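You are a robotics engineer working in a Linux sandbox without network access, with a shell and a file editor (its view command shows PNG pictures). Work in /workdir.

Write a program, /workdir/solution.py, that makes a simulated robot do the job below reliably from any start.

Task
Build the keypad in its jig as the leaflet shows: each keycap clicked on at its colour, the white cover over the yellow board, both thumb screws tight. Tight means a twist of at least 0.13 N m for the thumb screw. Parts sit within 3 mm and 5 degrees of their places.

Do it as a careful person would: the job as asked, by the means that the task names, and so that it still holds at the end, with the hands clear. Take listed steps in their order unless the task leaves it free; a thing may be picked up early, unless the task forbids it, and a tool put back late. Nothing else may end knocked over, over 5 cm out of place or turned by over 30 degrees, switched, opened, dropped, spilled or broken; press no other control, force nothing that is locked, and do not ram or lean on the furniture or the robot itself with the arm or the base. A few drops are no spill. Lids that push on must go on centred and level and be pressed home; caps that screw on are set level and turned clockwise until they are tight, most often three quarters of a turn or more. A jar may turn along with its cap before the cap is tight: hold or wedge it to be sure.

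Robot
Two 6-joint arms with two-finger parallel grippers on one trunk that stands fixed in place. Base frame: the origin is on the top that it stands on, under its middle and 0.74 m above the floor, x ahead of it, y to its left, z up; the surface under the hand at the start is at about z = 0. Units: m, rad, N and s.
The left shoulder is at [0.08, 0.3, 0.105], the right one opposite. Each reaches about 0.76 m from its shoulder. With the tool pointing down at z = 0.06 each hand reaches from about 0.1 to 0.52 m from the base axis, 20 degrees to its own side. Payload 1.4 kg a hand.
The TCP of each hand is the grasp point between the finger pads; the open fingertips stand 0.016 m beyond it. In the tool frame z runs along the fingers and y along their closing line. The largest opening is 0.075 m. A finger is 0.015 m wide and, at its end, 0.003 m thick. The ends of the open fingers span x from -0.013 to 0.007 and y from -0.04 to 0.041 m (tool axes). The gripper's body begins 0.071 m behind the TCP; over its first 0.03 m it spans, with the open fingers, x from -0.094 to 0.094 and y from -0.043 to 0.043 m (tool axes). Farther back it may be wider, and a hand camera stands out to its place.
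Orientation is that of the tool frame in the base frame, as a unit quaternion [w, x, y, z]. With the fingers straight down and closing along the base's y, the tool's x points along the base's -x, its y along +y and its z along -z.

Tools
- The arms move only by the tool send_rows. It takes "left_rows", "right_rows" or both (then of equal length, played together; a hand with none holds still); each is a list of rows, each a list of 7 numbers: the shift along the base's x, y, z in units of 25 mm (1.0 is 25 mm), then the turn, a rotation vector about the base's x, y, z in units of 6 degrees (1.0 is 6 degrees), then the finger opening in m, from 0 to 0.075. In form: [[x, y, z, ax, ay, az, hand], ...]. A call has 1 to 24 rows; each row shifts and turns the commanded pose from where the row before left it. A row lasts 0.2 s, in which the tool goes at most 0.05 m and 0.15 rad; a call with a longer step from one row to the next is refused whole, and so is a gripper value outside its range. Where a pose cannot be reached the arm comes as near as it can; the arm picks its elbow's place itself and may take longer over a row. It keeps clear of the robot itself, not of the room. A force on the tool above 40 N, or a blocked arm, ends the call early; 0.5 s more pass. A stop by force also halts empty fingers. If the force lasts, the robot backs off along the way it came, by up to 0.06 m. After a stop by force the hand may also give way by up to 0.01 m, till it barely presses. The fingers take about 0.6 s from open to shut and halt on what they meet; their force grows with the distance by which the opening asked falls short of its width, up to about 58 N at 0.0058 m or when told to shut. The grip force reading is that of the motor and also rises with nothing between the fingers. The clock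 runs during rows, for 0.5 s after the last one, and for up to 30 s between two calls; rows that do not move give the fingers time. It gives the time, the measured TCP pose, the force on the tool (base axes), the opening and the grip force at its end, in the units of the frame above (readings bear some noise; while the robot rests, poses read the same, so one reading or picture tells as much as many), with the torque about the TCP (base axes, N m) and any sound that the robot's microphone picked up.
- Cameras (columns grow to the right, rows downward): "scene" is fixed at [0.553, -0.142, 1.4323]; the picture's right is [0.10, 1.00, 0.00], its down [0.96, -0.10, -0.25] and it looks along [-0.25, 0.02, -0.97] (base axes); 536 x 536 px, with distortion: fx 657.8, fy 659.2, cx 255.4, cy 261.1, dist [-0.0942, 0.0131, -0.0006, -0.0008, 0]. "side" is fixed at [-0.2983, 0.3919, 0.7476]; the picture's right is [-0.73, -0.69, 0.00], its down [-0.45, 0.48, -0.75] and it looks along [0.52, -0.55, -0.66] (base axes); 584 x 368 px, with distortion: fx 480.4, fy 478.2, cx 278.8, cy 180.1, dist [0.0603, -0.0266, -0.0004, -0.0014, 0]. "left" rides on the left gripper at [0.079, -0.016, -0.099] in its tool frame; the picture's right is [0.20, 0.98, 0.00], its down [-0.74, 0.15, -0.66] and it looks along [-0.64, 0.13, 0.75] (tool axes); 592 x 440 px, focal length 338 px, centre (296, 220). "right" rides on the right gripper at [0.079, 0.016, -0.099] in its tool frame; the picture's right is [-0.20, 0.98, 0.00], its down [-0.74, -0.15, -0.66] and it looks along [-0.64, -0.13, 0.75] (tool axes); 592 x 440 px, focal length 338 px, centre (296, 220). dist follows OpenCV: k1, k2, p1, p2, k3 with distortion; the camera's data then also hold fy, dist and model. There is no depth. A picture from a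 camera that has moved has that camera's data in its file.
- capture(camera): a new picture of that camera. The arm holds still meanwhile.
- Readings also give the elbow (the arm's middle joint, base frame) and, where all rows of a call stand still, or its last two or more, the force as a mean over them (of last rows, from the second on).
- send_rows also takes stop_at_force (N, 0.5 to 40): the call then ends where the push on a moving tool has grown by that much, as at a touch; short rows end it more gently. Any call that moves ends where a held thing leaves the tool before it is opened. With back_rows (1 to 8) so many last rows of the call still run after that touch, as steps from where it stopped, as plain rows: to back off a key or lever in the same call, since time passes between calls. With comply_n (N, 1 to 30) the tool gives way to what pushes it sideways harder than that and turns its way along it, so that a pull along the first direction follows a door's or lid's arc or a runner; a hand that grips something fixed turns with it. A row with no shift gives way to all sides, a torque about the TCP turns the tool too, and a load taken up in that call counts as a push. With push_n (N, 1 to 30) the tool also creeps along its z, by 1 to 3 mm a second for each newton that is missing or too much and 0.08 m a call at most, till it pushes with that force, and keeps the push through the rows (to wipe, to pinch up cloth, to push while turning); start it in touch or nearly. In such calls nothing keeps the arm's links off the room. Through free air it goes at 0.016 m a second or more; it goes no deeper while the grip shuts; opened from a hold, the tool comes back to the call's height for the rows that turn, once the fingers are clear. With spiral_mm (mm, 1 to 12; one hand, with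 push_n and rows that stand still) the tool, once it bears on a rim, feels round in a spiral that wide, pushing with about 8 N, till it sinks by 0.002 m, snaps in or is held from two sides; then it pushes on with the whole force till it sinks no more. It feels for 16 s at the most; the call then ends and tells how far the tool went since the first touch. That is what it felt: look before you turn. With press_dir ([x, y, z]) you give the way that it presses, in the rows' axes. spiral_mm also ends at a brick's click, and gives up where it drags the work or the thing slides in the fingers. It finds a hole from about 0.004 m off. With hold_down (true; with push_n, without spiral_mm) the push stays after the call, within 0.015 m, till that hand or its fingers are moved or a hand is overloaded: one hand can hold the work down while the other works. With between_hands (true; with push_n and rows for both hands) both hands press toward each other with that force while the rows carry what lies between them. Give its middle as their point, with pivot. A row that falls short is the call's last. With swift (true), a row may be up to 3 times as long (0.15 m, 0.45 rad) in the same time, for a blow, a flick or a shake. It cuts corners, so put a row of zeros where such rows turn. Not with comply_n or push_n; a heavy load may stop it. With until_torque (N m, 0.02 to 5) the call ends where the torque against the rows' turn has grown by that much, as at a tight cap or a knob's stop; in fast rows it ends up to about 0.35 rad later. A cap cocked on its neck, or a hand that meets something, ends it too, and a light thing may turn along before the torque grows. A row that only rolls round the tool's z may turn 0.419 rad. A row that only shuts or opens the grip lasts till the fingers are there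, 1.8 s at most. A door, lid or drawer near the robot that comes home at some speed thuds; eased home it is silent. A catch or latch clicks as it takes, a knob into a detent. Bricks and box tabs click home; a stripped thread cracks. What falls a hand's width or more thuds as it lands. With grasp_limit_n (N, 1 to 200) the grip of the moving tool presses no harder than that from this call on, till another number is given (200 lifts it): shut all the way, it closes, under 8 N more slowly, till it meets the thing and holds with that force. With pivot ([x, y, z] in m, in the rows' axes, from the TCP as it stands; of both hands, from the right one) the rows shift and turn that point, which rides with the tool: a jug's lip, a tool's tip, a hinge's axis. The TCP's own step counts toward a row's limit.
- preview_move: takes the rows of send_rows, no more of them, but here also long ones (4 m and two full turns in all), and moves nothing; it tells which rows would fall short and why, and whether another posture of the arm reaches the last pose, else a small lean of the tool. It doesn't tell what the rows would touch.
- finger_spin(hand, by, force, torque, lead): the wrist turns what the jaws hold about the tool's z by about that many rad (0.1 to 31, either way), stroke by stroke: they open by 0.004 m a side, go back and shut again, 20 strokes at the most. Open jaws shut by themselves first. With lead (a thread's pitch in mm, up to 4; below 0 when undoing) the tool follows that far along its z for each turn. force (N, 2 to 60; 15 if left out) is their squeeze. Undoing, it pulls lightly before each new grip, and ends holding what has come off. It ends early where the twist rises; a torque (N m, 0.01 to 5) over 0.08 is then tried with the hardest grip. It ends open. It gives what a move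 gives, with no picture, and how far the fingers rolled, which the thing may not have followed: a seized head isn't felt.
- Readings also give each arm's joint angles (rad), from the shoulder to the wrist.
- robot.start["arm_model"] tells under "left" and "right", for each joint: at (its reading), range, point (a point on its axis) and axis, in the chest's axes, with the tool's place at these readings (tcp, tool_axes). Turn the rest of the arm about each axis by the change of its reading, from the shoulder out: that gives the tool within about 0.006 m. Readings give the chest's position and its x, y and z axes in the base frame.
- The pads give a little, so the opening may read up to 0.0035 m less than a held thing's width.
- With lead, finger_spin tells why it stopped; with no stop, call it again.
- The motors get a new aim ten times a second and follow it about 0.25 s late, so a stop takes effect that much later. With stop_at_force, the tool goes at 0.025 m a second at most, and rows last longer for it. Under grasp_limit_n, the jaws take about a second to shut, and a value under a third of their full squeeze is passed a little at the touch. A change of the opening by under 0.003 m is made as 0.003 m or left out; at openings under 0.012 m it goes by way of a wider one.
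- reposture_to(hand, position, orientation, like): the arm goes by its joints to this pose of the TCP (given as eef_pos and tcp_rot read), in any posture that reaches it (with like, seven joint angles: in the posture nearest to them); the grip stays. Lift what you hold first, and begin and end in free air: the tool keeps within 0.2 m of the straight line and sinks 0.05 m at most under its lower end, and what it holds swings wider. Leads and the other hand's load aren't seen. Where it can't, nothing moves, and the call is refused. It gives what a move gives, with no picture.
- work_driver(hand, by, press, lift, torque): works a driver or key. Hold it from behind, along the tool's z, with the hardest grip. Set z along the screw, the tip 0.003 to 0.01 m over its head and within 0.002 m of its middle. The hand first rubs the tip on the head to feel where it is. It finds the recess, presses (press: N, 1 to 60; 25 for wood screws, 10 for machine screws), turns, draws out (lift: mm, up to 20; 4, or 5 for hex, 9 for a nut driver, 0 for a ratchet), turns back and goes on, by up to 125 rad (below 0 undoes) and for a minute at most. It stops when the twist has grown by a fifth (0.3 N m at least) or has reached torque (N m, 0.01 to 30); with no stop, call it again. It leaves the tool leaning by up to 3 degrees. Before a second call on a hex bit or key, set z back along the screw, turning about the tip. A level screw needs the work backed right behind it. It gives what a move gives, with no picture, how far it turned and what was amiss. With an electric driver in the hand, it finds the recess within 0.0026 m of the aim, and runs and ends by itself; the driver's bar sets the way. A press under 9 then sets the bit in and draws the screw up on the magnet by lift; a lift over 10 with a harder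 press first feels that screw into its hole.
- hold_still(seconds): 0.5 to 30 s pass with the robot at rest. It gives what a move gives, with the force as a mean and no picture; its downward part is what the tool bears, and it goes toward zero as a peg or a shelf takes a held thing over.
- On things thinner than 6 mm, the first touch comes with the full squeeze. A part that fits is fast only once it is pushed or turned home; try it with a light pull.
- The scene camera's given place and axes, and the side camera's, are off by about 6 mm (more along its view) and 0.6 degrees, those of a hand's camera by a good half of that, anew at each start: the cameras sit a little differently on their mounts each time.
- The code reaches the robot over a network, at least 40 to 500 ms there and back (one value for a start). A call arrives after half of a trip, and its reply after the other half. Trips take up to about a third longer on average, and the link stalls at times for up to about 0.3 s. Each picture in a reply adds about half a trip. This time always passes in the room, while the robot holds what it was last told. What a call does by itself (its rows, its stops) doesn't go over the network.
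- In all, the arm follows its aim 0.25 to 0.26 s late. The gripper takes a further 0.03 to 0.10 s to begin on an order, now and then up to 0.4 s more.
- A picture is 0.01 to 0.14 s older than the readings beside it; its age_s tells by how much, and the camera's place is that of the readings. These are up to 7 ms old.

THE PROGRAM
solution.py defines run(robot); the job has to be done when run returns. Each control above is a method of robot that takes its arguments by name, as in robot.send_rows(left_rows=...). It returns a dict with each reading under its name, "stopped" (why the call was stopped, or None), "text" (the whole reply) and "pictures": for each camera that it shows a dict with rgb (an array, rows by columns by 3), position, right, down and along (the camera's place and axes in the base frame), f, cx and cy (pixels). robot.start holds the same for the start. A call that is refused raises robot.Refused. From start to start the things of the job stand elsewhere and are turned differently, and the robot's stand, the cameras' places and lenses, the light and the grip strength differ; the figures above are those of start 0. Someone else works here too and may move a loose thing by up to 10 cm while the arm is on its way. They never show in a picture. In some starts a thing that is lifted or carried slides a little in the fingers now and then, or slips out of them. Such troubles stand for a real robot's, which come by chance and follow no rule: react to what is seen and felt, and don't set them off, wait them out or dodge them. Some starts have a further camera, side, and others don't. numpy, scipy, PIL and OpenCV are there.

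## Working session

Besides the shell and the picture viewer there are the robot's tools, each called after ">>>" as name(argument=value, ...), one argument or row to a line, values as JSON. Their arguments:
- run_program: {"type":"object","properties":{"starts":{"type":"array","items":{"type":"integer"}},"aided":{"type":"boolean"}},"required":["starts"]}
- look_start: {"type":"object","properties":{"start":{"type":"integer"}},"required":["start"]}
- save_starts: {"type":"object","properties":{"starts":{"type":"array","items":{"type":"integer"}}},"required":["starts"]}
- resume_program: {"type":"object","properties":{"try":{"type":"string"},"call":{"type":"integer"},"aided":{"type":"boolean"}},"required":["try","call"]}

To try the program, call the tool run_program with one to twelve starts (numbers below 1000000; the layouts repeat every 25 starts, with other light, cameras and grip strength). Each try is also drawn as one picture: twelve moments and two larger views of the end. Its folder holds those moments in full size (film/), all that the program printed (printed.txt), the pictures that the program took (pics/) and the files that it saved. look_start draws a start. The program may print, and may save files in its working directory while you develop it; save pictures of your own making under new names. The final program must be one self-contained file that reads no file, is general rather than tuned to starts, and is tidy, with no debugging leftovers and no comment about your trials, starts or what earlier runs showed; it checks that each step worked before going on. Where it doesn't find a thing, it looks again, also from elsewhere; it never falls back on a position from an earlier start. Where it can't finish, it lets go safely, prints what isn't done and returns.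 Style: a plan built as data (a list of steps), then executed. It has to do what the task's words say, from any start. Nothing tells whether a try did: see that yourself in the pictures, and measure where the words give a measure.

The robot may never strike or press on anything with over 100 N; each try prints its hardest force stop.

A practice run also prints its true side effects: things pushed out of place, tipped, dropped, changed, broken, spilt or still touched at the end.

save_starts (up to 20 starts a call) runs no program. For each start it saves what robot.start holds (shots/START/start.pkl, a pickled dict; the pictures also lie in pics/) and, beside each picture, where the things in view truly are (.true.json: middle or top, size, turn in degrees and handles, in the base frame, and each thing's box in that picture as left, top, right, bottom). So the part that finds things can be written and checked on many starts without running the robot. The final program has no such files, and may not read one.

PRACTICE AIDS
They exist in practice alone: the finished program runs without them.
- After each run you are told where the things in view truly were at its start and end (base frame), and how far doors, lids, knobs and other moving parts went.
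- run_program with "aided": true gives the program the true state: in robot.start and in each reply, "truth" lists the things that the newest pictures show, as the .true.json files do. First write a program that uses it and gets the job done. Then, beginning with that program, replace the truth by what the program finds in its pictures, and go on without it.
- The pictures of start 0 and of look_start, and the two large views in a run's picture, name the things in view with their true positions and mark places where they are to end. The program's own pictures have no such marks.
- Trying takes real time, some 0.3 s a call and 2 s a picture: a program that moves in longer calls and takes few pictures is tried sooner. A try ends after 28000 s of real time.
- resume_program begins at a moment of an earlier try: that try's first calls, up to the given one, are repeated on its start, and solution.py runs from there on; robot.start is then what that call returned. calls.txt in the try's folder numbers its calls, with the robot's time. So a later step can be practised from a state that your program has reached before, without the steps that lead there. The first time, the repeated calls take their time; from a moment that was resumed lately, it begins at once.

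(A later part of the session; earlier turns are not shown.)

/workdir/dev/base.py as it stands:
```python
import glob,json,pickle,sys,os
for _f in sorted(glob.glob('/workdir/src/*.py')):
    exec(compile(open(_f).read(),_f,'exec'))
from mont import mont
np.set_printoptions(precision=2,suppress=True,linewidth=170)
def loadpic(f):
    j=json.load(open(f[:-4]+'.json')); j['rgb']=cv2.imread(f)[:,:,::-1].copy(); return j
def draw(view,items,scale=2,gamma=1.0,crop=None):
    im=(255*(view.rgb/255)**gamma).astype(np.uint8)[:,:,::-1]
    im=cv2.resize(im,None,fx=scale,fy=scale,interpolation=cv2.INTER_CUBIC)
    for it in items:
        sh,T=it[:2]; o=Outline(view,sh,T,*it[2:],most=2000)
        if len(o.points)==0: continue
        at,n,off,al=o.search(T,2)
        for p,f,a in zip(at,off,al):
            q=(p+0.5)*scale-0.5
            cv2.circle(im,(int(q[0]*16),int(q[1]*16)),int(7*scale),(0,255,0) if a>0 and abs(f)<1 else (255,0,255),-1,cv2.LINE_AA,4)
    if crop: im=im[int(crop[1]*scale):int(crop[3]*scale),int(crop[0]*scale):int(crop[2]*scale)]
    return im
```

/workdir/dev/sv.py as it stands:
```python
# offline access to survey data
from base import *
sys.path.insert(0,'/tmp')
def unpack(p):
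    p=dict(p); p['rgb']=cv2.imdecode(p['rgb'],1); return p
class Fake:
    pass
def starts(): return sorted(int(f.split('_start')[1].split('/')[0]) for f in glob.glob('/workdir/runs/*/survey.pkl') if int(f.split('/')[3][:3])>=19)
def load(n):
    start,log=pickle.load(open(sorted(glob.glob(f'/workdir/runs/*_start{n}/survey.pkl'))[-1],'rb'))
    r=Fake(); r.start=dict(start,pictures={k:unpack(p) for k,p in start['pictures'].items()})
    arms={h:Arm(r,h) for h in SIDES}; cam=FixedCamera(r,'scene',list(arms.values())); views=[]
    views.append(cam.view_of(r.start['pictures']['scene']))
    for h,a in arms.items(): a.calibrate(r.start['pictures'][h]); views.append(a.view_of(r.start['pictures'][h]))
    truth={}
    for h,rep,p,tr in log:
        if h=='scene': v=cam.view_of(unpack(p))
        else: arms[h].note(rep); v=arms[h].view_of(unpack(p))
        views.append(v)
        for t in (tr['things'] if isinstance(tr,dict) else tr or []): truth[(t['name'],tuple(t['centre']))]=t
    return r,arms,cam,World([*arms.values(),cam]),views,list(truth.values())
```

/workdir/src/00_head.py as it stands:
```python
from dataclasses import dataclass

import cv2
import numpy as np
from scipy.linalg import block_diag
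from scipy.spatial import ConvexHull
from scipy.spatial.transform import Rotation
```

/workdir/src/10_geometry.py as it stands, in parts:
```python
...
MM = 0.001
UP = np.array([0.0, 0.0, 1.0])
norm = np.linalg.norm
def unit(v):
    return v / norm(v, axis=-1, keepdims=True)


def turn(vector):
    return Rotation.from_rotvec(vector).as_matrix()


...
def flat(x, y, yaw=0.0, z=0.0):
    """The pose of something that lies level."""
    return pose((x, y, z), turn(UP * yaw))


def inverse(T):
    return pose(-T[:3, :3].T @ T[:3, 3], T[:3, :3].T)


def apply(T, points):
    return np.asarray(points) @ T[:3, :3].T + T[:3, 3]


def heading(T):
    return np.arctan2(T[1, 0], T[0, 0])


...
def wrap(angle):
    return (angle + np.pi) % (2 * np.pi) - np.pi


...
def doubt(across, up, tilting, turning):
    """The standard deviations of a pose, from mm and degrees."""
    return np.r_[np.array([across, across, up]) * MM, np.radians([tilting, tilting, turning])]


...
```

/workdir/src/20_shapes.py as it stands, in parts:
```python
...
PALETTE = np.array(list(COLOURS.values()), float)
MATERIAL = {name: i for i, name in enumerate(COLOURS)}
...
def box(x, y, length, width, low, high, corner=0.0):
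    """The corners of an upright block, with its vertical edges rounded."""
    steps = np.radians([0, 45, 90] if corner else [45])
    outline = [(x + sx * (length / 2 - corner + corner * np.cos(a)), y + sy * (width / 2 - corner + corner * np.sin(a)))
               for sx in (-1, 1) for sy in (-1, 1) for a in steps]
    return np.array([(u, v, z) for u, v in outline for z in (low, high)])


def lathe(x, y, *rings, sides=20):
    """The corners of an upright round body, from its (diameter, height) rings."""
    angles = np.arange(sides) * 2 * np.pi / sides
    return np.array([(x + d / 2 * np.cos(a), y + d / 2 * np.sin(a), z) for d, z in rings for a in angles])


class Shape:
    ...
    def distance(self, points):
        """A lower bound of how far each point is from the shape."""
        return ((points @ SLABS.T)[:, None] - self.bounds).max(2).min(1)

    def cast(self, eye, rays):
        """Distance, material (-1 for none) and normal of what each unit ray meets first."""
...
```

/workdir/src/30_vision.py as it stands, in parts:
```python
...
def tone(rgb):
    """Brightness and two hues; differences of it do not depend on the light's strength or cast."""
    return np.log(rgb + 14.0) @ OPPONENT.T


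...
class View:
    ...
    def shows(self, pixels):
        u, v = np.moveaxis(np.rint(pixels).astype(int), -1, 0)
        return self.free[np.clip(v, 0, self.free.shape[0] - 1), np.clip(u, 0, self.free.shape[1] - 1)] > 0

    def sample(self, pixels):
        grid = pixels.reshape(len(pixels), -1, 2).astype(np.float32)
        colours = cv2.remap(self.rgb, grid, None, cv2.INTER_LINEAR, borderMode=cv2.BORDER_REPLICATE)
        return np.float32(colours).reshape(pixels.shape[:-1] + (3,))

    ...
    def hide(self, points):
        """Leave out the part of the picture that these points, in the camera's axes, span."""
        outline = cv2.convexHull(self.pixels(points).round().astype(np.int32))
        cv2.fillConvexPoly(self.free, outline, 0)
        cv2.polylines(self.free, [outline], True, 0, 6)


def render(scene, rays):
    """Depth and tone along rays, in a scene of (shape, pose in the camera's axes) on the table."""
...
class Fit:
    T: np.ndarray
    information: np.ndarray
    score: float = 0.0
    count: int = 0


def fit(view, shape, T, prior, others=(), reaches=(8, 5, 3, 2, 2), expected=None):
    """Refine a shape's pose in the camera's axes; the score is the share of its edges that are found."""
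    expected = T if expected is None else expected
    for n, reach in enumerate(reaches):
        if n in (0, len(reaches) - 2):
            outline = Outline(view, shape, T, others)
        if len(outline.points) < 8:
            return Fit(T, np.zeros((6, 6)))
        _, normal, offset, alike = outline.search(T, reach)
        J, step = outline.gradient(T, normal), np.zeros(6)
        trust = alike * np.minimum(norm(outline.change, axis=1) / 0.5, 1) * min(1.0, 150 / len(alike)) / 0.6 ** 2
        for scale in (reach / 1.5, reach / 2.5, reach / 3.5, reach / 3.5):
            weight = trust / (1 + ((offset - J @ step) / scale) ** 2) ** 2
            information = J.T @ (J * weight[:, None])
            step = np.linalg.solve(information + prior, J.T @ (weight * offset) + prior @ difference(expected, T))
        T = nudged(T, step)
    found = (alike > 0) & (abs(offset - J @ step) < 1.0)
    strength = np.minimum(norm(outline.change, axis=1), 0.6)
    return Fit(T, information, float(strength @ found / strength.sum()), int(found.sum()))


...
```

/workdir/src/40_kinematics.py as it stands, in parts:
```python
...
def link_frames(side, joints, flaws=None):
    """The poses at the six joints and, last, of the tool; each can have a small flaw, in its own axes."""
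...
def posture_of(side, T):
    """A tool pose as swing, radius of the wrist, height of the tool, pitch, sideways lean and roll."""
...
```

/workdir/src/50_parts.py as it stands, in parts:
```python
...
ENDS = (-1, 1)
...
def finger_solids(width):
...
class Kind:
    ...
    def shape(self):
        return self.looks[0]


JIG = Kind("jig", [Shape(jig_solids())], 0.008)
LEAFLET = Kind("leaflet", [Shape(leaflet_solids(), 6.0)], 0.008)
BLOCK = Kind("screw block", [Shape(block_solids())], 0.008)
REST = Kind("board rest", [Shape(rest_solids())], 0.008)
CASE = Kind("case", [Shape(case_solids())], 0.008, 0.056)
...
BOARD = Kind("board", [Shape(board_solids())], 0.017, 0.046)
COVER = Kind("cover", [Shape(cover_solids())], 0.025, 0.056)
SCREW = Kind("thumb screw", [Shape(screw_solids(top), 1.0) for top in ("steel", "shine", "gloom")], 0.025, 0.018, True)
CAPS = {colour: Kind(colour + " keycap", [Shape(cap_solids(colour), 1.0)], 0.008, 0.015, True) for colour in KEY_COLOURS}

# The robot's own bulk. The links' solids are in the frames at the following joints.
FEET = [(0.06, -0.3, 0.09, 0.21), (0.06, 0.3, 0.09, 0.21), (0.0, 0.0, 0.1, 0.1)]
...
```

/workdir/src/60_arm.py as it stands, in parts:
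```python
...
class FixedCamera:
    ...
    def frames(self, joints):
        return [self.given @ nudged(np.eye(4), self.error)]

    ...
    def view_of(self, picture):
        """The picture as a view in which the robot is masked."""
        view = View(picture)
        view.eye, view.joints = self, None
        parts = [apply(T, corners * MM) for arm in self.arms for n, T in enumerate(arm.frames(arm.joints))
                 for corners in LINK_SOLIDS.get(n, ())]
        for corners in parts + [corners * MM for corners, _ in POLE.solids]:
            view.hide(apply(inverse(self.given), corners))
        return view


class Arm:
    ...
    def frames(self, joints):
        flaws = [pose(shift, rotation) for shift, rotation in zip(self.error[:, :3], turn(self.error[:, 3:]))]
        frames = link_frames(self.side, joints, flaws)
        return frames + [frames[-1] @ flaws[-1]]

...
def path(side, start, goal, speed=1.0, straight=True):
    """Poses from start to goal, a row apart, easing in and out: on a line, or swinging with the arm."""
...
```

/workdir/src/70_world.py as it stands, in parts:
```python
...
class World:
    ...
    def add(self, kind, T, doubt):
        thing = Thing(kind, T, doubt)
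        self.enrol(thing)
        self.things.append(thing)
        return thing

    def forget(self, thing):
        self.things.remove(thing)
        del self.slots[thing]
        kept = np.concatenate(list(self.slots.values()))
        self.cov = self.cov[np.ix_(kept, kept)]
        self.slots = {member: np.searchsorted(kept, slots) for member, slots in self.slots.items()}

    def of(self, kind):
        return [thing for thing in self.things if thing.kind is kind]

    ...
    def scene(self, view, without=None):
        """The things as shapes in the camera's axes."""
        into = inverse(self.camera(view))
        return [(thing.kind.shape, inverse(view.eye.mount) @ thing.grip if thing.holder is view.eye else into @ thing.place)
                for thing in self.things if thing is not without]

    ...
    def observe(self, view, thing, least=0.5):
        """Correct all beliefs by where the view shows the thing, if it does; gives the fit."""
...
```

```bash
cd /workdir
cat > src/72_search.py <<'E'

# ---------------------------------------------------------------- finding things on the table

CELL = 0.003
CELLS = np.stack(np.meshgrid(np.arange(-0.48, 0.75, CELL), np.arange(-0.81, 0.81, CELL), indexing="ij"), -1)
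WOOD = tone(PALETTE[MATERIAL["wood"]])


def closeness(hues, hue, width):
    return np.exp(-0.5 * (norm(hues - hue, axis=-1) / width) ** 2)


def table_hue(views):
    """The commonest warm hue in the views of one camera."""
    hues, hue = np.vstack([view.tones()[::6, ::6, 1:][view.free[::6, ::6] > 0] for view in views]), WOOD[1:] * 1.2
    for width in (0.05, 0.04, 0.03, 0.02, 0.02):
        hue = np.average(hues, 0, closeness(hues, hue, width) + 1e-12)
    return hue


def contrast(view, hue):
    """The picture's tones, less those of the bare table nearby."""
    tones = view.tones()
    bright, bare = tones[::4, ::4, 0], closeness(tones[::4, ::4, 1:], hue, 0.035) * view.free[::4, ::4] + 1e-9
    near = (cv2.GaussianBlur(bright * bare, (0, 0), 9) + 0.02 * np.average(bright, None, bare)) / (
        cv2.GaussianBlur(bare, (0, 0), 9) + 0.02)
    return np.float32(np.dstack([tones[..., 0] - cv2.resize(near, tones.shape[1::-1]), tones[..., 1:] - hue]))


def slide(image, kernel):
    return cv2.filter2D(image, -1, kernel, borderType=cv2.BORDER_CONSTANT)


def spun(image, degrees):
    return cv2.warpAffine(image, cv2.getRotationMatrix2D(((len(image) - 1) / 2,) * 2, degrees, 1), image.shape[:2])


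def peaks(scores, cells, most, apart):
    """The best places in score maps, given as (degrees, map), as (score, pose)."""
    best, angle = np.zeros(cells.shape[:2], np.float32), np.zeros(cells.shape[:2])
    for degrees, score in scores:
        angle[score > best] = np.radians(degrees)
        best = np.maximum(best, score)
    for _ in range(most):
        cell = np.unravel_index(best.argmax(), best.shape)
        yield float(best[cell]), flat(*cells[cell], angle[cell])
        best[norm(cells - cells[cell], axis=-1) < apart] = 0


def template(shape, step, rim):
    """The contrast that the shape shows from above, and the cells that it and a rim of table cover."""
    size = step * int((norm(shape.corners[:, :2], axis=1).max() + rim) / CELL / step + 1)
    steps = np.arange(-size, size + 1) * CELL
    points = np.stack(np.meshgrid(steps, steps, [0.0], indexing="ij"), -1).reshape(-1, 3)
    material = shape.cast(100 * UP, unit(points - 100 * UP))[1].reshape(len(steps), -1)
    tones = np.float32((tone(PALETTE[material]) - WOOD) * (material >= 0)[..., None])
    around = np.float32(cv2.distanceTransform(np.uint8(material < 0), cv2.DIST_L2, 3) * CELL <= rim)
    return cv2.GaussianBlur(tones, (0, 0), 0.7 * step)[::step, ::step].copy(), around[::step, ::step].copy()


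class Overhead:
    """What some views show on a level plane, cell by cell, and where any of them sees the bare table."""

    def __init__(self, world, views, level):
        points = np.dstack([CELLS, np.full(CELLS.shape[:2], level)]).astype(np.float32)
        total, self.bare = np.zeros(CELLS.shape[:2] + (7,), np.float32), np.zeros(CELLS.shape[:2], np.float32)
        for view in views:
            camera = world.camera(view)
            seen = apply(inverse(camera).astype(np.float32), points)
            pixels, far = view.pixels(seen).astype(np.float32), norm(seen, axis=-1)
            shown = view.shows(pixels) & (seen[..., 2] > 0) & (camera[2, 3] > 0.3 * far)
            for leaflet in world.of(LEAFLET):
                into = inverse(leaflet.T) @ camera
                shown[shown] = LEAFLET.shape.cast(into[:3, 3], unit(seen[shown]) @ into[:3, :3].T)[1] < 0
            values, far = cv2.remap(contrast(view, view.eye.hue), pixels, None, cv2.INTER_LINEAR)[shown], far[shown, None]
            total[shown] += np.c_[values, values ** 2, far ** 0] * (view.focal[0] / 1000) ** 2 * camera[2, 3] ** 3 / far ** 5
            self.bare[shown] = np.maximum(self.bare[shown], closeness(values[:, 1:], 0, 0.035))
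        self.layers = total / (total[..., 6:] + 0.02)
        for x, y, length, width in FEET:
            self.layers[(abs(CELLS - (x, y)) < (length / 2, width / 2)).all(-1)] = 0

    def table(self):
        """The corners of the table top, as far as it is seen."""
        solid = cv2.morphologyEx(np.uint8(self.bare > 0.6), cv2.MORPH_OPEN, np.ones((7, 7)))
        _, patches = cv2.connectedComponents(cv2.dilate(solid, np.ones((11, 11))))
        cells = CELLS[(patches == np.bincount(patches[solid > 0]).argmax()) & (solid > 0)]
        return cells[ConvexHull(cells).vertices]

    def leaflet(self, allowed):
        """Where the leaflet's front foot best follows an edge of the bare table, as (score, pose)."""
        x, y = np.meshgrid(*[np.arange(-42, 43) * 2 * CELL] * 2, indexing="ij")
        inside, front = (abs(x) < 0.21) & (abs(y) < 0.0965), (abs(x) < 0.228) & (abs(y + 0.085) < 0.03)
        kernel = np.float32(sum(weight * part / part.sum() for weight, part in
                                ((1, front & ~inside), (-0.7, front & inside), (-0.5, inside))))
        bare = cv2.pyrDown(self.bare)
        scores = ((degrees, slide(bare, spun(kernel, degrees)) * allowed[::2, ::2]) for degrees in range(0, 360, 2))
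        return next(peaks(scores, CELLS[::2, ::2], 1, 0.0))

    def places(self, kind, allowed):
        """Where it looks most like this kind of thing, as (likeness, pose)."""
        layers, step = (self.layers, 1) if kind.round else (cv2.pyrDown(self.layers), 2)
        tones, around = template(kind.shape, step, 0.006 if kind.round else 0.012)
        care = np.float32([0.1 if kind is SCREW else 1, 1, 1])

        def score(degrees):
            expected = spun(tones, degrees)
            power = expected ** 2 @ care
            return degrees, 2 * sum(slide(layers[..., c], expected[..., c] * care[c]) for c in range(3)) / (
                slide(layers[..., 3:6] @ care, spun(around, degrees)) + slide(layers[..., 6], 0.7 * power)
                + 0.3 * power.sum()) * allowed[::step, ::step]

        return peaks(map(score, range(0, 1 if kind.round else 360, 5)), CELLS[::step, ::step],
                     8 if kind.round else 4, max(0.02, 0.5 * kind.shape.radius))


def best_views(world, views, thing):
    """The views that show some of the thing, those that show it whole and large first."""
    def merit(view):
        points = apply(inverse(world.camera(view)) @ thing.T, thing.kind.shape.points[::5])
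        share = (view.shows(view.pixels(points)) & (points[:, 2] > 0)).mean()
        return share ** 2 * np.sqrt(view.focal[0] / norm(points.mean(0))) * (share > 0.1)

    merits = {view: merit(view) for view in views}
    return sorted((view for view in views if merits[view] > 0), key=merits.get, reverse=True)


def evidence(world, views, thing):
    """How well the best views bear out that the thing is where it is believed to be."""
    fits = [world.observe(view, thing, least=np.inf) for view in best_views(world, views, thing)[:3]]
    scores = sorted((found.score for found in fits if found.count or len(fits) < 2), reverse=True)[:2]
    return float(np.mean(scores)) if scores else 0.0


def gland_evidence(world, views, T):
    """How much the spot where a case at T has its cable gland differs from the table on both sides of it."""
    spots = np.array([(x, y + side, 0.008) for side in (0, -0.013, 0.013) for x in (0.126, 0.129, 0.132) for y in (-0.002, 0, 0.002)])
    total, weights = 0.0, 0.3
    for view in views:
        points = apply(inverse(world.camera(view)) @ T, spots)
        pixels = view.pixels(points)
        clear = (view.shows(pixels) & (points[:, 2] > 0) & np.isinf(render(world.scene(view), unit(points))[0])).reshape(3, -1)
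        tones = tone(view.sample(pixels)).reshape(3, -1, 3)
        gaps = [norm((tones[0, clear[0]] - np.median(tones[n, clear[n]], 0)) * (0.3, 1, 1), axis=1).sum() for n in (1, 2) if clear[n].any()]
        if gaps:
            sharpness = (view.focal[0] / norm(points[0]) / 1000) ** 2
            total, weights = total + sharpness * min(gaps), weights + sharpness * clear[0].sum()
    return total / weights


def standing(world, kind, T):
    """The poses that a thing found at about T may have."""
    if kind is SCREW:
        holes = [block.T @ flat(0.022 * end, 0, 0, 0.004) for block in world.of(BLOCK) for end in ENDS]
        return [hole for hole in holes if norm(hole[:2, 3] - T[:2, 3]) < 0.016] or [T]
    return [T @ flat(0, 0, yaw, 0.013 * (kind is BOARD)) for yaw in ((0, np.pi) if kind in (JIG, BOARD, COVER) else (0,))]


def search(world, views, wanted, allowed):
    """Add to the world those of the wanted kinds, one for each mention, that the views show in the allowed cells."""
    wanted, candidates = list(wanted), []
    for level in sorted({kind.level for kind in wanted}):
        overhead = Overhead(world, views, level)
        for kind in dict.fromkeys(kind for kind in wanted if kind.level == level):
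            candidates += [(score, kind, T) for score, T in overhead.places(kind, allowed)]
    if SCREW in wanted:
        candidates += [(0.5, SCREW, block.T @ flat(0.022 * end, 0)) for block in world.of(BLOCK) for end in ENDS]
    for score, kind, T in sorted(candidates, key=lambda candidate: -candidate[0] - (not candidate[1].round)):
        taken = [thing for thing in world.things if not (thing.holder or (kind, thing.kind) in ((SCREW, BLOCK), (BOARD, REST)))]
        if kind not in wanted or score < 0.25 or any(
                thing.kind.shape.distance(apply(inverse(thing.T), T[None, :3, 3]) * (1, 1, 0) + 0.002 * UP) < 0.004
                + 0.008 * thing.kind.round for thing in taken):
            continue
        rough = doubt(4, 0.2, 0.05, 0.01) if kind.round else doubt(20 if kind is JIG else 7, 0.2, 0.05, 4)
        thing, tried = world.add(kind, T, rough), []
        for thing.T in standing(world, kind, T):
            tried.append((evidence(world, views, thing), thing.T))
        proof, thing.T = max(tried, key=lambda trial: trial[0])
        LOG.append((kind.name, round(score, 2), (T[:2, 3] * 1000).round(), [round(t[0], 2) for t in tried]))
        if proof < 0.5:
            world.forget(thing)
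            continue
        wanted.remove(kind)
        shown = best_views(world, views, thing)
        for view in shown:
            world.observe(view, thing)
        if kind is CASE:
            LOG.append([gland_evidence(world, shown, T) for T in (thing.T, thing.T @ flat(0, 0, np.pi))])
            thing.T = max(thing.T, thing.T @ flat(0, 0, np.pi), key=lambda T: gland_evidence(world, shown, T))
    return wanted


def within(corners, points):
    """How far points lie inside the convex outline of these corners."""
    planes = ConvexHull(corners).equations
    return -(points[..., :2] @ planes[:, :2].T + planes[:, 2]).max(-1)
LOG=[]
E
sed -i '/^GLANDS = /d; /^def gland_solids/,+3d' src/50_parts.py
cat > dev/t25.py <<'E'
import sys,time; sys.path.insert(0,'/workdir/dev')
from sv import *
f=lambda T:f'({T[0,3]*1e3:.0f},{T[1,3]*1e3:.0f},{T[2,3]*1e3:.0f},{np.degrees(heading(T)):.0f})'
verbose='v' in sys.argv
os.makedirs('/workdir/dev/worlds',exist_ok=True)
for n in [int(a) for a in sys.argv[1:] if a.isdigit()] or starts():
    r,arms,cam,w,allv,truth=load(n); P=lambda v:posture_of(v.eye.side,link_frames(v.eye.side,v.joints)[-1])
    views=allv[:3]+[v for v in allv[3:] if v.joints is None or (P(v)[1]<0.225 and P(v)[2]>0.135)]
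    for e in (*arms.values(),cam): e.hue=table_hue([v for v in views if v.eye is e])
    t0=time.time(); LOG.clear(); miss=[]
    table=Overhead(w,views,0).table(); miss+=search(w,views,[JIG],within(table,CELLS)>0.02)
    o=Overhead(w,views,0); table=o.table(); on=within(table,CELLS)>0.015
    ls,T=o.leaflet(norm(CELLS-w.of(JIG)[0].T[:2,3],axis=-1)<0.36); w.add(LEAFLET,T,doubt(5,0.2,0.05,1))
    for wanted in ([CASE,BOARD,COVER,BLOCK],[SCREW]*2+[*CAPS.values()]*2): left=search(w,views,wanted,on); miss+=left
    first=[k.name for k in miss if k is not BLOCK]
    if first: miss=search(w,allv,[k for k in miss if k is not BLOCK],on)
    out=[]; pairs=[]
    for t in w.things:
        c=[q for q in truth if q['name'].endswith({'case':'keypad case','board':'keypad board'}.get(t.kind.name,t.kind.name))]
        if c: Q=apply(t.T,(0.0065*(t.kind is CASE),0,0)); pairs.append((t,Q[:2],min(c,key=lambda q:norm(Q[:2]-q['centre'][:2]))))
    A=np.array([p[1] for p in pairs]); B=np.array([p[2]['centre'][:2] for p in pairs]); ok=norm(A-B,axis=1)<0.03; a0,b0=A[ok].mean(0),B[ok].mean(0)
    th=np.arctan2(np.cross(A[ok]-a0,B[ok]-b0).sum(),((A[ok]-a0)*(B[ok]-b0)).sum()); R=turn(UP*th)[:2,:2]
    for t,Q,q in pairs:
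        e=norm(R@(Q-a0)+b0-q['centre'][:2])*1e3; dy=0 if t.kind.round else np.degrees(wrap(heading(t.T)+th-np.radians(q['yaw'])))
        if t.kind in (LEAFLET,BLOCK): dy=(dy+90)%180-90
        if e>4 or abs(dy)>2: out.append(f'{t.kind.name} ERR {e:.0f}mm {dy:.0f}d')
    print(n,'1st',first,'MISS',[k.name for k in miss],*out,f'leaf {ls:.2f} gland',*[np.round(np.sort(l)*100) for l in LOG if isinstance(l,list)],f'edge {table[:,1].min():.3f} {table[:,0].max():.3f}')
    if verbose: print('   ',*[f'{l[0][:6]} {l[1]} {l[3]};' for l in LOG if isinstance(l,tuple)])
    pickle.dump(([(t.kind.name,t.T) for t in w.things],{h:a.error for h,a in arms.items()},o.bare>0.6,table),open(f'/workdir/dev/worlds/{n}.pkl','wb'))
E
export OMP_NUM_THREADS=1 OPENBLAS_NUM_THREADS=1; (python3 dev/t25.py $(seq 25 37) > /tmp/a.txt 2>&1 & python3 dev/t25.py $(seq 38 49) > /tmp/b.txt 2>&1; wait); cat /tmp/a.txt /tmp/b.txt | grep -v Deprec | grep -v np.cross
```

```text
25 1st [] MISS [] leaflet ERR 6mm -1d leaf 0.80 gland [ 3. 14.] edge -0.729 0.747
26 1st ['black keycap'] MISS ['black keycap'] leaf 0.84 gland [ 1. 15.] edge -0.582 0.690
27 1st [] MISS [] thumb screw ERR 676mm 0d thumb screw ERR 336mm 0d leaf 0.83 gland [ 2. 16.] edge -0.540 0.747
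28 1st [] MISS [] leaf 0.80 gland [ 1. 14.] edge -0.432 0.747
29 1st ['board'] MISS ['board'] leaflet ERR 7mm -1d thumb screw ERR 374mm 0d leaf 0.80 gland [ 1. 12.] edge -0.435 0.735
30 1st [] MISS [] leaf 0.82 gland [ 1. 16.] edge -0.492 0.738
31 1st [] MISS [] leaf 0.76 gland [ 3. 20.] edge -0.729 0.738
32 1st [] MISS [] leaf 0.83 gland [ 2. 19.] edge -0.735 0.747
33 1st [] MISS [] leaflet ERR 14mm 1d cover ERR 5mm 0d leaf 0.78 gland [ 3. 17.] edge -0.435 0.729
34 1st [] MISS [] leaflet ERR 6mm 1d case ERR 11mm -180d leaf 0.82 gland [0. 4.] edge -0.441 0.744
35 1st [] MISS [] thumb screw ERR 378mm 0d leaf 0.78 gland [ 3. 11.] edge -0.729 0.726
36 1st ['board'] MISS ['board'] leaflet ERR 9mm 0d thumb screw ERR 577mm 0d leaf 0.82 gland [ 2. 20.] edge -0.486 0.735
37 1st [] MISS [] leaflet ERR 7mm 0d leaf 0.83 gland [ 1. 15.] edge -0.438 0.732
38 1st [] MISS [] thumb screw ERR 372mm 0d leaf 0.79 gland [ 1. 15.] edge -0.438 0.741
39 1st [] MISS [] black keycap ERR 336mm 0d leaf 0.80 gland [ 2. 15.] edge -0.441 0.741
40 1st [] MISS [] thumb screw ERR 448mm 0d leaf 0.77 gland [ 2. 12.] edge -0.492 0.729
41 1st [] MISS [] leaflet ERR 4mm 0d leaf 0.61 gland [ 1. 18.] edge -0.369 0.747
42 1st [] MISS [] leaf 0.83 gland [ 2. 17.] edge -0.483 0.684
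43 1st [] MISS [] leaf 0.78 gland [ 3. 15.] edge -0.729 0.741
44 1st ['board'] MISS ['board'] leaflet ERR 14mm 0d blue keycap ERR 6mm 0d blue keycap ERR 4mm 0d leaf 0.81 gland [ 1. 16.] edge -0.438 0.744
45 1st ['board'] MISS ['board'] leaflet ERR 7mm 1d case ERR 4mm 0d leaf 0.81 gland [ 1. 15.] edge -0.435 0.741
46 1st ['board', 'cover'] MISS ['board', 'cover'] leaflet ERR 353mm -41d case ERR 6mm 0d orange keycap ERR 5mm 0d leaf 0.66 gland [2. 3.] edge -0.435 0.747
47 1st [] MISS [] leaf 0.80 gland [ 1. 15.] edge -0.444 0.732
48 1st [] MISS [] leaflet ERR 13mm 1d blue keycap ERR 5mm 0d orange keycap ERR 4mm 0d thumb screw ERR 43mm 0d leaf 0.81 gland [ 7. 15.] edge -0.435 0.738
49 1st ['board'] MISS ['board'] thumb screw ERR 436mm 0d thumb screw ERR 635mm 0d leaf 0.84 gland [ 1. 15.] edge -0.441 0.747
```

```bash
cd /workdir; export OMP_NUM_THREADS=1 OPENBLAS_NUM_THREADS=1; sed -i "s/print('   ',\*\[f'{l\[0\]\[:6\]} {l\[1\]} {l\[3\]};' for l in LOG if isinstance(l,tuple)\])/print('   ',*[f'{l[0][:6]} {l[1]} {l[2]} {l[3]};' for l in LOG if isinstance(l,tuple) and ('keycap' not in l[0] or max(l[3])<0.9)])/" dev/t25.py; (python3 -W ignore dev/t25.py v 29 36 46 39 > /tmp/a.txt 2>&1 & python3 -W ignore dev/t25.py v 27 49 34 48 > /tmp/b.txt 2>&1; wait); cat /tmp/a.txt /tmp/b.txt | cut -c1-900
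```

```text
29 1st ['board'] MISS ['board'] leaflet ERR 7mm -1d thumb screw ERR 374mm 0d leaf 0.80 gland [ 1. 12.] edge -0.435 0.735
    jig 0.75 [342. 174.] [0.9, 0.67]; screw  0.86 [426. -54.] [0.91]; case 0.86 [204. 216.] [0.88]; cover 0.62 [354. 510.] [0.98, 0.77]; board 0.48 [-54. -30.] [0.04, 0.02]; board 0.46 [-54.  72.] [0.03, 0.01]; board 0.46 [-54. 270.] [0.03, 0.02]; board 0.46 [-54. 324.] [0.02, 0.0]; thumb  0.88 [ 369. -129.] [0.79]; thumb  0.72 [504. 285.] [0.55]; board 0.46 [-54. -36.] [0.03, 0.03]; board 0.45 [-54.  72.] [0.01, 0.02]; board 0.45 [-54. 270.] [0.01, 0.01]; board 0.44 [-54. 216.] [0.02, 0.0];
36 1st ['board'] MISS ['board'] leaflet ERR 9mm 0d thumb screw ERR 577mm 0d leaf 0.82 gland [ 2. 20.] edge -0.486 0.735
    jig 0.8 [342. 114.] [0.89, 0.65]; screw  0.84 [ 402. -126.] [0.97]; case 0.82 [120.   6.] [0.79]; cover 0.61 [432. 522.] [0.85, 0.72]; board 0.52 [-42. 252.] [0.05, 0.04]; board 0.49 [-36. 306.] [0.0, 0.0]; board 0.47 [ -48. -252.] [0.03, 0.0]; board 0.46 [-48.  66.] [0.04, 0.03]; thumb  0.9 [ 408. -207.] [0.82]; thumb  0.7 [ 702. -384.] [0.18]; thumb  0.7 [18. 54.] [0.3]; thumb  0.7 [678. 378.] [0.6]; board 0.53 [-42. 258.] [0.0, 0.04]; board 0.5 [-36. 312.] [0.0, 0.0]; board 0.47 [-42. 204.] [0.05, 0.03]; board 0.47 [-48.  66.] [0.04, 0.02];
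46 1st ['board', 'cover'] MISS ['board', 'cover'] leaflet ERR 353mm -41d case ERR 6mm 0d orange keycap ERR 5mm 0d leaf 0.66 gland [2. 3.] edge -0.435 0.747
    jig 0.57 [336. 168.] [0.91, 0.69]; screw  0.85 [ 450. -120.] [0.87]; cover 0.55 [ 714. -372.] [0.18, 0.18]; cover 0.52 [ 114. -378.] [0.0, 0.0]; case 0.51 [216. 102.] [0.66]; cover 0.51 [726.  18.] [0.05, 0.06]; cover 0.48 [ 672. -420.] [0.04, 0.05]; board 0.41 [-42. -24.] [0.03, 0.05]; board 0.3 [-42. -78.] [0.01, 0.01]; thumb  0.73 [564.  -3.] [0.4]; thumb  0.7 [567.  18.] [0.26]; thumb  0.68 [ 729. -171.] [0.39]; thumb  0.68 [ 714. -231.] [0.1]; thumb  0.68 [546.   6.] [0.26]; thumb  0.67 [726. -87.] [0.36]; thumb  0.67 [531.  21.] [0.26]; thumb  0.67 [ 726. -120.] [0.41]; thumb  0.5 [449. -97.] [0.96]; thumb  0.5 [ 459. -140.] [0.77]; cover 0.57 [ 720. -378.] [0.21, 0.21]; cover 0.51 [ 672. -420.] [0.07, 0.04]; cover 0.47 [726.  18.] [0.14, 0.15]; cover 0.46 [ 720. -312.] [0.33, 0.34]; board 0.39 [-42. -24.] [0.04, 0.05]; board 0.3 [-42. -78.] [0.01, 0.01];
39 1st [] MISS [] black keycap ERR 336mm 0d leaf 0.80 gland [ 2. 15.] edge -0.441 0.741
    jig 0.81 [330. 168.] [0.83, 0.59]; case 0.88 [210. 144.] [0.84]; screw  0.85 [432.  12.] [0.93]; cover 0.73 [474. 528.] [0.91, 0.75]; board 0.64 [276. 486.] [0.64, 0.37]; thumb  0.9 [ 381. -132.] [0.76]; black  0.81 [123. 306.] [0.63]; thumb  0.7 [711. 444.] [0.18]; thumb  0.67 [285. 309.] [0.45]; thumb  0.64 [30. 54.] [0.21]; thumb  0.5 [421.  33.] [0.19]; thumb  0.5 [442.  -6.] [0.89];
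27 1st [] MISS [] thumb screw ERR 676mm 0d thumb screw ERR 336mm 0d leaf 0.83 gland [ 2. 16.] edge -0.540 0.747
    jig 0.71 [336.  72.] [0.91, 0.69]; case 0.88 [168.  96.] [0.86]; screw  0.84 [ 390. -246.] [0.87]; board 0.71 [252. 360.] [0.62, 0.38]; cover 0.57 [510. 342.] [0.83, 0.57]; black  0.87 [117. 390.] [0.39]; thumb  0.76 [114. 384.] [0.73]; thumb  0.7 [54. 21.] [0.26]; thumb  0.7 [33. 57.] [0.31]; thumb  0.69 [54.  0.] [0.28]; thumb  0.68 [708. 228.] [0.14]; thumb  0.68 [ 720. -150.] [0.7];
49 1st ['board'] MISS ['board'] thumb screw ERR 436mm 0d thumb screw ERR 635mm 0d leaf 0.84 gland [ 1. 15.] edge -0.441 0.747
    jig 0.81 [330. 174.] [0.93, 0.67]; case 0.86 [216. 162.] [0.82]; screw  0.82 [ 420. -126.] [0.95]; cover 0.68 [480. 462.] [0.93, 0.67]; board 0.47 [-42.  60.] [0.03, 0.02]; board 0.42 [-42. -60.] [0.04, 0.03]; board 0.42 [-42. 120.] [0.01, 0.02]; board 0.41 [-42. 228.] [0.02, 0.0]; thumb  0.71 [ 708. -378.] [0.17]; thumb  0.7 [ 705. -405.] [0.2]; thumb  0.69 [726. 348.] [0.26]; thumb  0.69 [ 720. -147.] [0.49]; thumb  0.69 [444. 555.] [0.47]; thumb  0.68 [15. 54.] [0.29]; thumb  0.67 [279. 306.] [0.6]; thumb  0.67 [441. 528.] [0.51]; board 0.46 [-42.  54.] [0.01, 0.02]; board 0.4 [-42. 114.] [0.01, 0.0]; board 0.39 [-42. -66.] [0.03, 0.04]; board 0.39 [-42. 228.] [0.02, 0.04];
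34 1st [] MISS [] leaflet ERR 6mm 1d case ERR 11mm -180d leaf 0.82 gland [0. 4.] edge -0.441 0.744
    jig 0.81 [336. 174.] [0.87, 0.65]; screw  0.89 [ 384. -102.] [0.94]; case 0.85 [198. 168.] [0.83]; cover 0.61 [522. 534.] [0.95, 0.75]; board 0.46 [-48.  60.] [0.01, 0.03]; board 0.45 [204. 516.] [0.65, 0.25]; thumb  0.84 [546. -90.] [0.84]; thumb  0.82 [333. -33.] [0.76];
48 1st [] MISS [] leaflet ERR 13mm 1d blue keycap ERR 5mm 0d orange keycap ERR 4mm 0d thumb screw ERR 43mm 0d leaf 0.81 gland [ 7. 15.] edge -0.435 0.738
    jig 0.73 [336. 168.] [0.81, 0.59]; case 0.86 [186. 168.] [0.93]; screw  0.85 [372. -48.] [0.92]; cover 0.65 [498. 480.] [0.9, 0.71]; board 0.49 [222. 492.] [0.65, 0.29]; thumb  0.79 [ 390. -141.] [0.82]; thumb  0.71 [ 717. -138.] [0.38]; thumb  0.7 [  6. 279.] [0.34]; thumb  0.69 [ 699. -231.] [0.22]; thumb  0.69 [  6. 321.] [0.31]; thumb  0.69 [417. -66.] [0.36]; thumb  0.68 [420. -27.] [0.24]; thumb  0.68 [18. 54.] [0.3]; thumb  0.5 [378. -69.] [0.59];
```

```bash
cd /workdir; cat > /tmp/lf.py <<'E'
import sys; sys.path.insert(0,'/workdir/dev')
from sv import *
n=int(sys.argv[1])
r,arms,cam,w,allv,truth=load(n); P=lambda v:posture_of(v.eye.side,link_frames(v.eye.side,v.joints)[-1])
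views=allv[:3]+[v for v in allv[3:] if v.joints is None or (P(v)[1]<0.225 and P(v)[2]>0.135)]
for e in (*arms.values(),cam): e.hue=table_hue([v for v in views if v.eye is e]); print(e.hue)
o=Overhead(w,views,0.0)
a=np.clip(128+o.layers[...,:3]*[150,-900,-700],0,255).astype(np.uint8); b=cv2.cvtColor((o.bare*255).astype(np.uint8),cv2.COLOR_GRAY2BGR)
cv2.polylines(b,[((o.table()[:,::-1]-CELLS[0,0,::-1])/CELL).round().astype(np.int32)],True,(0,0,255),1)
row=[cv2.resize((v.rgb*(0.4+0.6*v.free[...,None])).astype(np.uint8)[:,:,::-1],(360,300)) for v in (views[-1],views[4],views[9])]
cv2.imwrite('/tmp/v.png',np.vstack([np.hstack([a[110:],b[110:]]),np.hstack(row)]))
E
python3 /tmp/lf.py 46
```

```text
[0.03 0.22]
[0.12 0.17]
[0.13 0.17]
```

View /tmp/v.png

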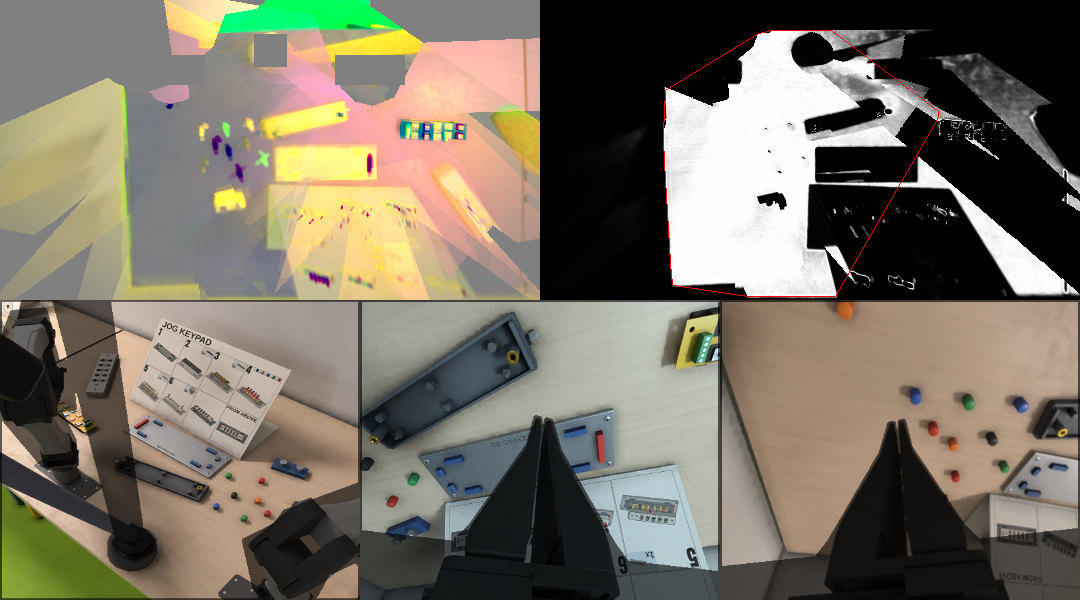

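```bash
cd /workdir; python3 - <<'E'
import re
def sub(f,a,b):
    s=open(f).read(); assert a in s,(f,a); open(f,'w').write(s.replace(a,b))
f='src/72_search.py'; s=open(f).read()
a=s.index('def table_hue'); b=s.index('def contrast')
s=s[:a]+'''def table_hue(world, views):
    """The commonest warm hue that one camera shows just in front of the robot."""
    points, hues = np.mgrid[0.08:0.4:0.01, -0.4:0.4:0.01, 0:1].reshape(3, -1).T, []
    for view in views:
        pixels = view.pixels(apply(inverse(world.camera(view)), points))
        hues.append(tone(view.sample(pixels))[view.shows(pixels), 1:])
    hues, hue = np.vstack(hues), WOOD[1:]
    for width in (0.12, 0.08, 0.06, 0.04, 0.03, 0.02, 0.02):
        hue = np.average(hues, 0, closeness(hues, hue, width) + 1e-12)
    return hue


'''+s[b:]
a=s.index('def evidence'); b=s.index('def gland_evidence')
s=s[:a]+'''def evidence(world, views, thing):
    """How well the best views bear out that the thing is where it is believed to be."""
    fits = (world.observe(view, thing, least=np.inf) for view in best_views(world, views, thing))
    scores = sorted(islice((found.score for found in fits if found.sought >= 12), 3), reverse=True)[:2]
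    return float(np.mean(scores)) * (1.0 if len(scores) > 1 else 0.9) if scores else 0.0


'''+s[b:]
s=s.replace('total, weights = 0.0, 0.3','total, weights = 0.04, 0.5')
a=s.index('def search'); b=s.index('def within')
s=s[:a]+'''def occupied(world, kind, T):
    """Whether a known thing is where one of this kind seems to be."""
    return any(thing.kind.shape.distance(apply(inverse(thing.T), T[None, :3, 3] * (1, 1, 0)) * (1, 1, 0) + 0.002 * UP)
               < 0.004 + 0.008 * thing.kind.round for thing in world.things
               if not thing.holder and (kind, thing.kind) not in ((SCREW, BLOCK), (BOARD, REST)))


def search(world, views, wanted, allowed):
    """Add to the world those of the wanted kinds, one for each mention, that the views show in the allowed cells."""
    wanted, candidates, doubtful = list(wanted), [], []
    for level in sorted({kind.level for kind in wanted}):
        overhead = Overhead(world, views, level, allowed)
        for kind in dict.fromkeys(kind for kind in wanted if kind.level == level):
            candidates += [(score, kind, T) for score, T in overhead.places(kind) if score > 0.25]
    candidates += [(0.8, SCREW, block.T @ flat(0.022 * end, 0)) for block in world.of(BLOCK) for end in ENDS]
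    for queue, least in ((candidates, 0.75), (doubtful, 0.55)):
        for score, kind, T in sorted(queue, key=lambda candidate: -candidate[0] - (not candidate[1].round)):
            if kind not in wanted or occupied(world, kind, T):
                continue
            rough = doubt(4, 0.2, 0.05, 0.01) if kind.round else doubt(20 if kind is JIG else 7, 0.2, 0.05, 4)
            thing, tried = world.add(kind, T, rough), []
            for thing.T in standing(world, kind, T):
                tried.append((evidence(world, views, thing), thing.T))
            proof, thing.T = max(tried, key=lambda trial: trial[0])
            LOG.append((kind.name, round(score, 2), (T[:2, 3] * 1000).round(), [round(t[0], 2) for t in tried]))
            if proof < least - 0.2 * (kind is BOARD) * (queue is candidates):
                world.forget(thing)
                doubtful += [(proof, kind, T)] * (queue is candidates and proof >= 0.55)
                continue
            wanted.remove(kind)
            shown = best_views(world, views, thing)
            for view in shown:
                world.observe(view, thing)
            if kind is CASE:
                LOG.append([gland_evidence(world, shown, T) for T in (thing.T, thing.T @ flat(0, 0, np.pi))])
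                thing.T = max(thing.T, thing.T @ flat(0, 0, np.pi), key=lambda T: gland_evidence(world, shown, T))
    return wanted


'''+s[b:]
s=s.replace('def __init__(self, world, views, level):','def __init__(self, world, views, level, allowed=True):')
s=s.replace('''        self.layers = total / (total[..., 6:] + 0.02)
''','''        self.allowed = allowed & np.ones(self.bare.shape, bool)
        self.layers = total / (total[..., 6:] + 0.02) * self.allowed[..., None]
''')
s=s.replace('def places(self, kind, allowed):','def places(self, kind):')
s=s.replace('''        care = np.float32([0.1 if kind is SCREW else 1, 1, 1])
''','''        care = np.float32([0.1 if kind is SCREW else 1, 1, 1])
        allowed = self.allowed & (cv2.blur(self.bare, (19, 19) if kind.round else (61, 61)) > (0.42 if kind.round else 0.15))
''')
s=s.replace('''    def leaflet(self, allowed):
        """Where the leaflet's front foot best follows an edge of the bare table, as (score, pose)."""''','''    def leaflet(self, jig):
        """Where, near the jig, the leaflet's front foot best follows an edge of the bare table, as (score, pose)."""''')
s=s.replace('''        bare = cv2.pyrDown(self.bare)
        scores = ((degrees, slide(bare, spun(kernel, degrees)) * allowed[::2, ::2]) for degrees in range(0, 360, 2))''','''        beside = abs((CELLS - jig.T[:2, 3]) @ jig.T[:2, :2])
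        bare, near = cv2.pyrDown(np.maximum(self.bare, (beside < (0.155, 0.055)).all(-1))), norm(beside[::2, ::2], axis=-1) < 0.36
        scores = ((degrees, slide(bare, spun(kernel, degrees)) * near) for degrees in range(0, 360, 2))''')
open(f,'w').write(s)
sub('src/00_head.py','from dataclasses import dataclass\n','from dataclasses import dataclass\nfrom functools import lru_cache\nfrom itertools import islice, product\n')
sub('src/30_vision.py','    count: int = 0\n','    count: int = 0\n    sought: int = 0\n')
sub('src/30_vision.py','int(found.sum()))','int(found.sum()), len(found))')
s=open('src/50_parts.py').read(); a=s.index("# The robot's own bulk")
s=s[:a]+'''# The robot's own bulk. The solids of an arm are listed by the joint in whose frame they are fixed.
FEET = [(0.06, -0.3, 0.085, 0.21), (0.06, 0.3, 0.085, 0.21), (0.0, 0.0, 0.1, 0.1)]
POLE = [lathe(0, 0, (96, 0), (96, 36)), lathe(0, 0, (66, 36), (66, 118))] + [
    np.vstack([lathe(25 - 0.29 * z, 0, (36, z), sides=8) for z in (low, low + 70)]) for low in range(110, 750, 70)]
LINK_SOLIDS = {0: [box(0, 0, 76, 204, -105, -99), lathe(0, 0, (72, -105), (72, 32), sides=8)],
               2: [box(0, 0, 56, 60, -294, -40, 12), box(0, 0, 76, 84, -40, 40, 12)],
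               3: [box(60, 0, 76, 84, -283, -205, 12), box(0, 0, 60, 84, -275, -205, 12), box(0, 0, 54, 64, -205, 32, 12)],
               4: [box(-31, 0, 122, 62, -30, 30, 8), box(0, 0, 60, 70, -74, -30, 8)],
               6: [lathe(-44, 0, (64, -136), (64, -95), sides=8), box(-40, 0, 100, 140, -95, -60),
                   box(35, 0, 60, 20, -112, -90), box(83, 0, 44, 74, -118, -82)]}
'''
open('src/50_parts.py','w').write(s)
sub('src/60_arm.py','parts + [corners * MM for corners, _ in POLE.solids]:\n            view.hide(apply(inverse(self.given), corners))','parts + [corners * MM for corners in POLE]:\n            view.hide(apply(inverse(self.given), corners))')
sub('src/60_arm.py','''for n, T in enumerate(arm.frames(arm.joints))
                 for corners in LINK_SOLIDS.get(n, ())]''','''for n, T in enumerate(arm.frames(arm.joints))
                 for corners in LINK_SOLIDS.get(n, []) + [corners for corners, _ in finger_solids(arm.width / MM) if n == 6]]''')
sub('src/30_vision.py','''        outline = cv2.convexHull(self.pixels(points).round().astype(np.int32))
        cv2.fillConvexPoly(self.free, outline, 0)
        cv2.polylines(self.free, [outline], True, 0, 6)''','''        if (points[:, 2] > 0).any():
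            outline = cv2.convexHull(self.pixels(points).round().astype(np.int32))
            cv2.fillConvexPoly(self.free, outline, 0)
            cv2.polylines(self.free, [outline], True, 0, 6)''')
sub('dev/t25.py','table_hue([v','table_hue(w,[v'); sub('/tmp/lf.py','table_hue([v','table_hue(w,[v')
sub('dev/t25.py',"o.leaflet(norm(CELLS-w.of(JIG)[0].T[:2,3],axis=-1)<0.36)","o.leaflet(w.of(JIG)[0])")
sub('dev/t25.py',"on=within(table,CELLS)>0.015","on=within(table,CELLS)>0.02")
E
cat > /tmp/mask.py <<'E'
import sys; sys.path.insert(0,'/workdir/dev')
from sv import *
row=[]
for n in (46,26,35):
    r,arms,cam,w,allv,truth=load(n); v=allv[0]
    im=(255*(v.rgb/255)**0.7).astype(np.uint8)[:,:,::-1].copy(); c,_=cv2.findContours(1-v.free,cv2.RETR_LIST,cv2.CHAIN_APPROX_NONE); cv2.drawContours(im,c,-1,(0,0,255),1); row.append(cv2.resize(im,(480,480)))
cv2.imwrite('/tmp/v.png',np.hstack(row))
E
python3 /tmp/mask.py; export OMP_NUM_THREADS=1 OPENBLAS_NUM_THREADS=1; (python3 -W ignore dev/t25.py $(seq 25 37) > /tmp/a.txt 2>&1 & python3 -W ignore dev/t25.py $(seq 38 49) > /tmp/b.txt 2>&1; wait); cat /tmp/a.txt /tmp/b.txt | cut -c1-150 | sed 's/ edge.*//'
```

```text
25 1st [] MISS [] leaflet ERR 6mm -1d leaf 0.79 gland [ 3. 14.]
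26 1st ['black keycap'] MISS ['black keycap'] leaf 0.84 gland [ 1. 14.]
27 1st [] MISS [] leaf 0.83 gland [ 2. 16.]
28 1st [] MISS [] leaf 0.79 gland [ 1. 14.]
29 1st ['board'] MISS ['board'] leaflet ERR 7mm -1d leaf 0.81 gland [ 2. 12.]
30 1st [] MISS [] leaf 0.82 gland [ 1. 16.]
31 1st [] MISS [] leaf 0.75 gland [ 3. 20.]
32 1st [] MISS [] leaf 0.80 gland [ 2. 19.]
33 1st [] MISS [] leaflet ERR 14mm 1d cover ERR 5mm 0d leaf 0.78 gland [ 3. 17.]
34 1st [] MISS [] leaflet ERR 6mm 1d leaf 0.84 gland [ 4. 11.]
35 1st [] MISS [] leaf 0.74 gland [ 3. 11.]
36 1st [] MISS [] leaflet ERR 8mm -0d leaf 0.83 gland [ 2. 20.]
37 1st [] MISS [] leaflet ERR 7mm 0d leaf 0.84 gland [ 1. 15.]
38 1st [] MISS [] leaf 0.81 gland [ 1. 15.]
39 1st [] MISS [] leaf 0.82 gland [ 3. 15.]
40 1st [] MISS [] leaf 0.78 gland [ 2. 12.]
41 1st ['board'] MISS ['board'] leaf 0.57 gland [ 2. 18.]
42 1st [] MISS [] leaf 0.84 gland [ 3. 15.]
43 1st [] MISS [] leaf 0.76 gland [ 3. 15.]
44 1st [] MISS [] leaflet ERR 10mm 1d blue keycap ERR 6mm 0d leaf 0.81 gland [ 1. 17.]
45 1st [] MISS [] leaf 0.81 gland [ 1. 14.]
46 1st [] MISS [] leaflet ERR 7mm -1d orange keycap ERR 5mm 0d leaf 0.81 gland [ 2. 15.]
47 1st [] MISS [] leaf 0.81 gland [ 1. 15.]
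48 1st [] MISS [] leaflet ERR 13mm 1d blue keycap ERR 4mm 0d orange keycap ERR 4mm 0d leaf 0.80 gland [ 7. 14.]
49 1st ['board'] MISS ['board'] leaf 0.85 gland [ 1. 15.]
```

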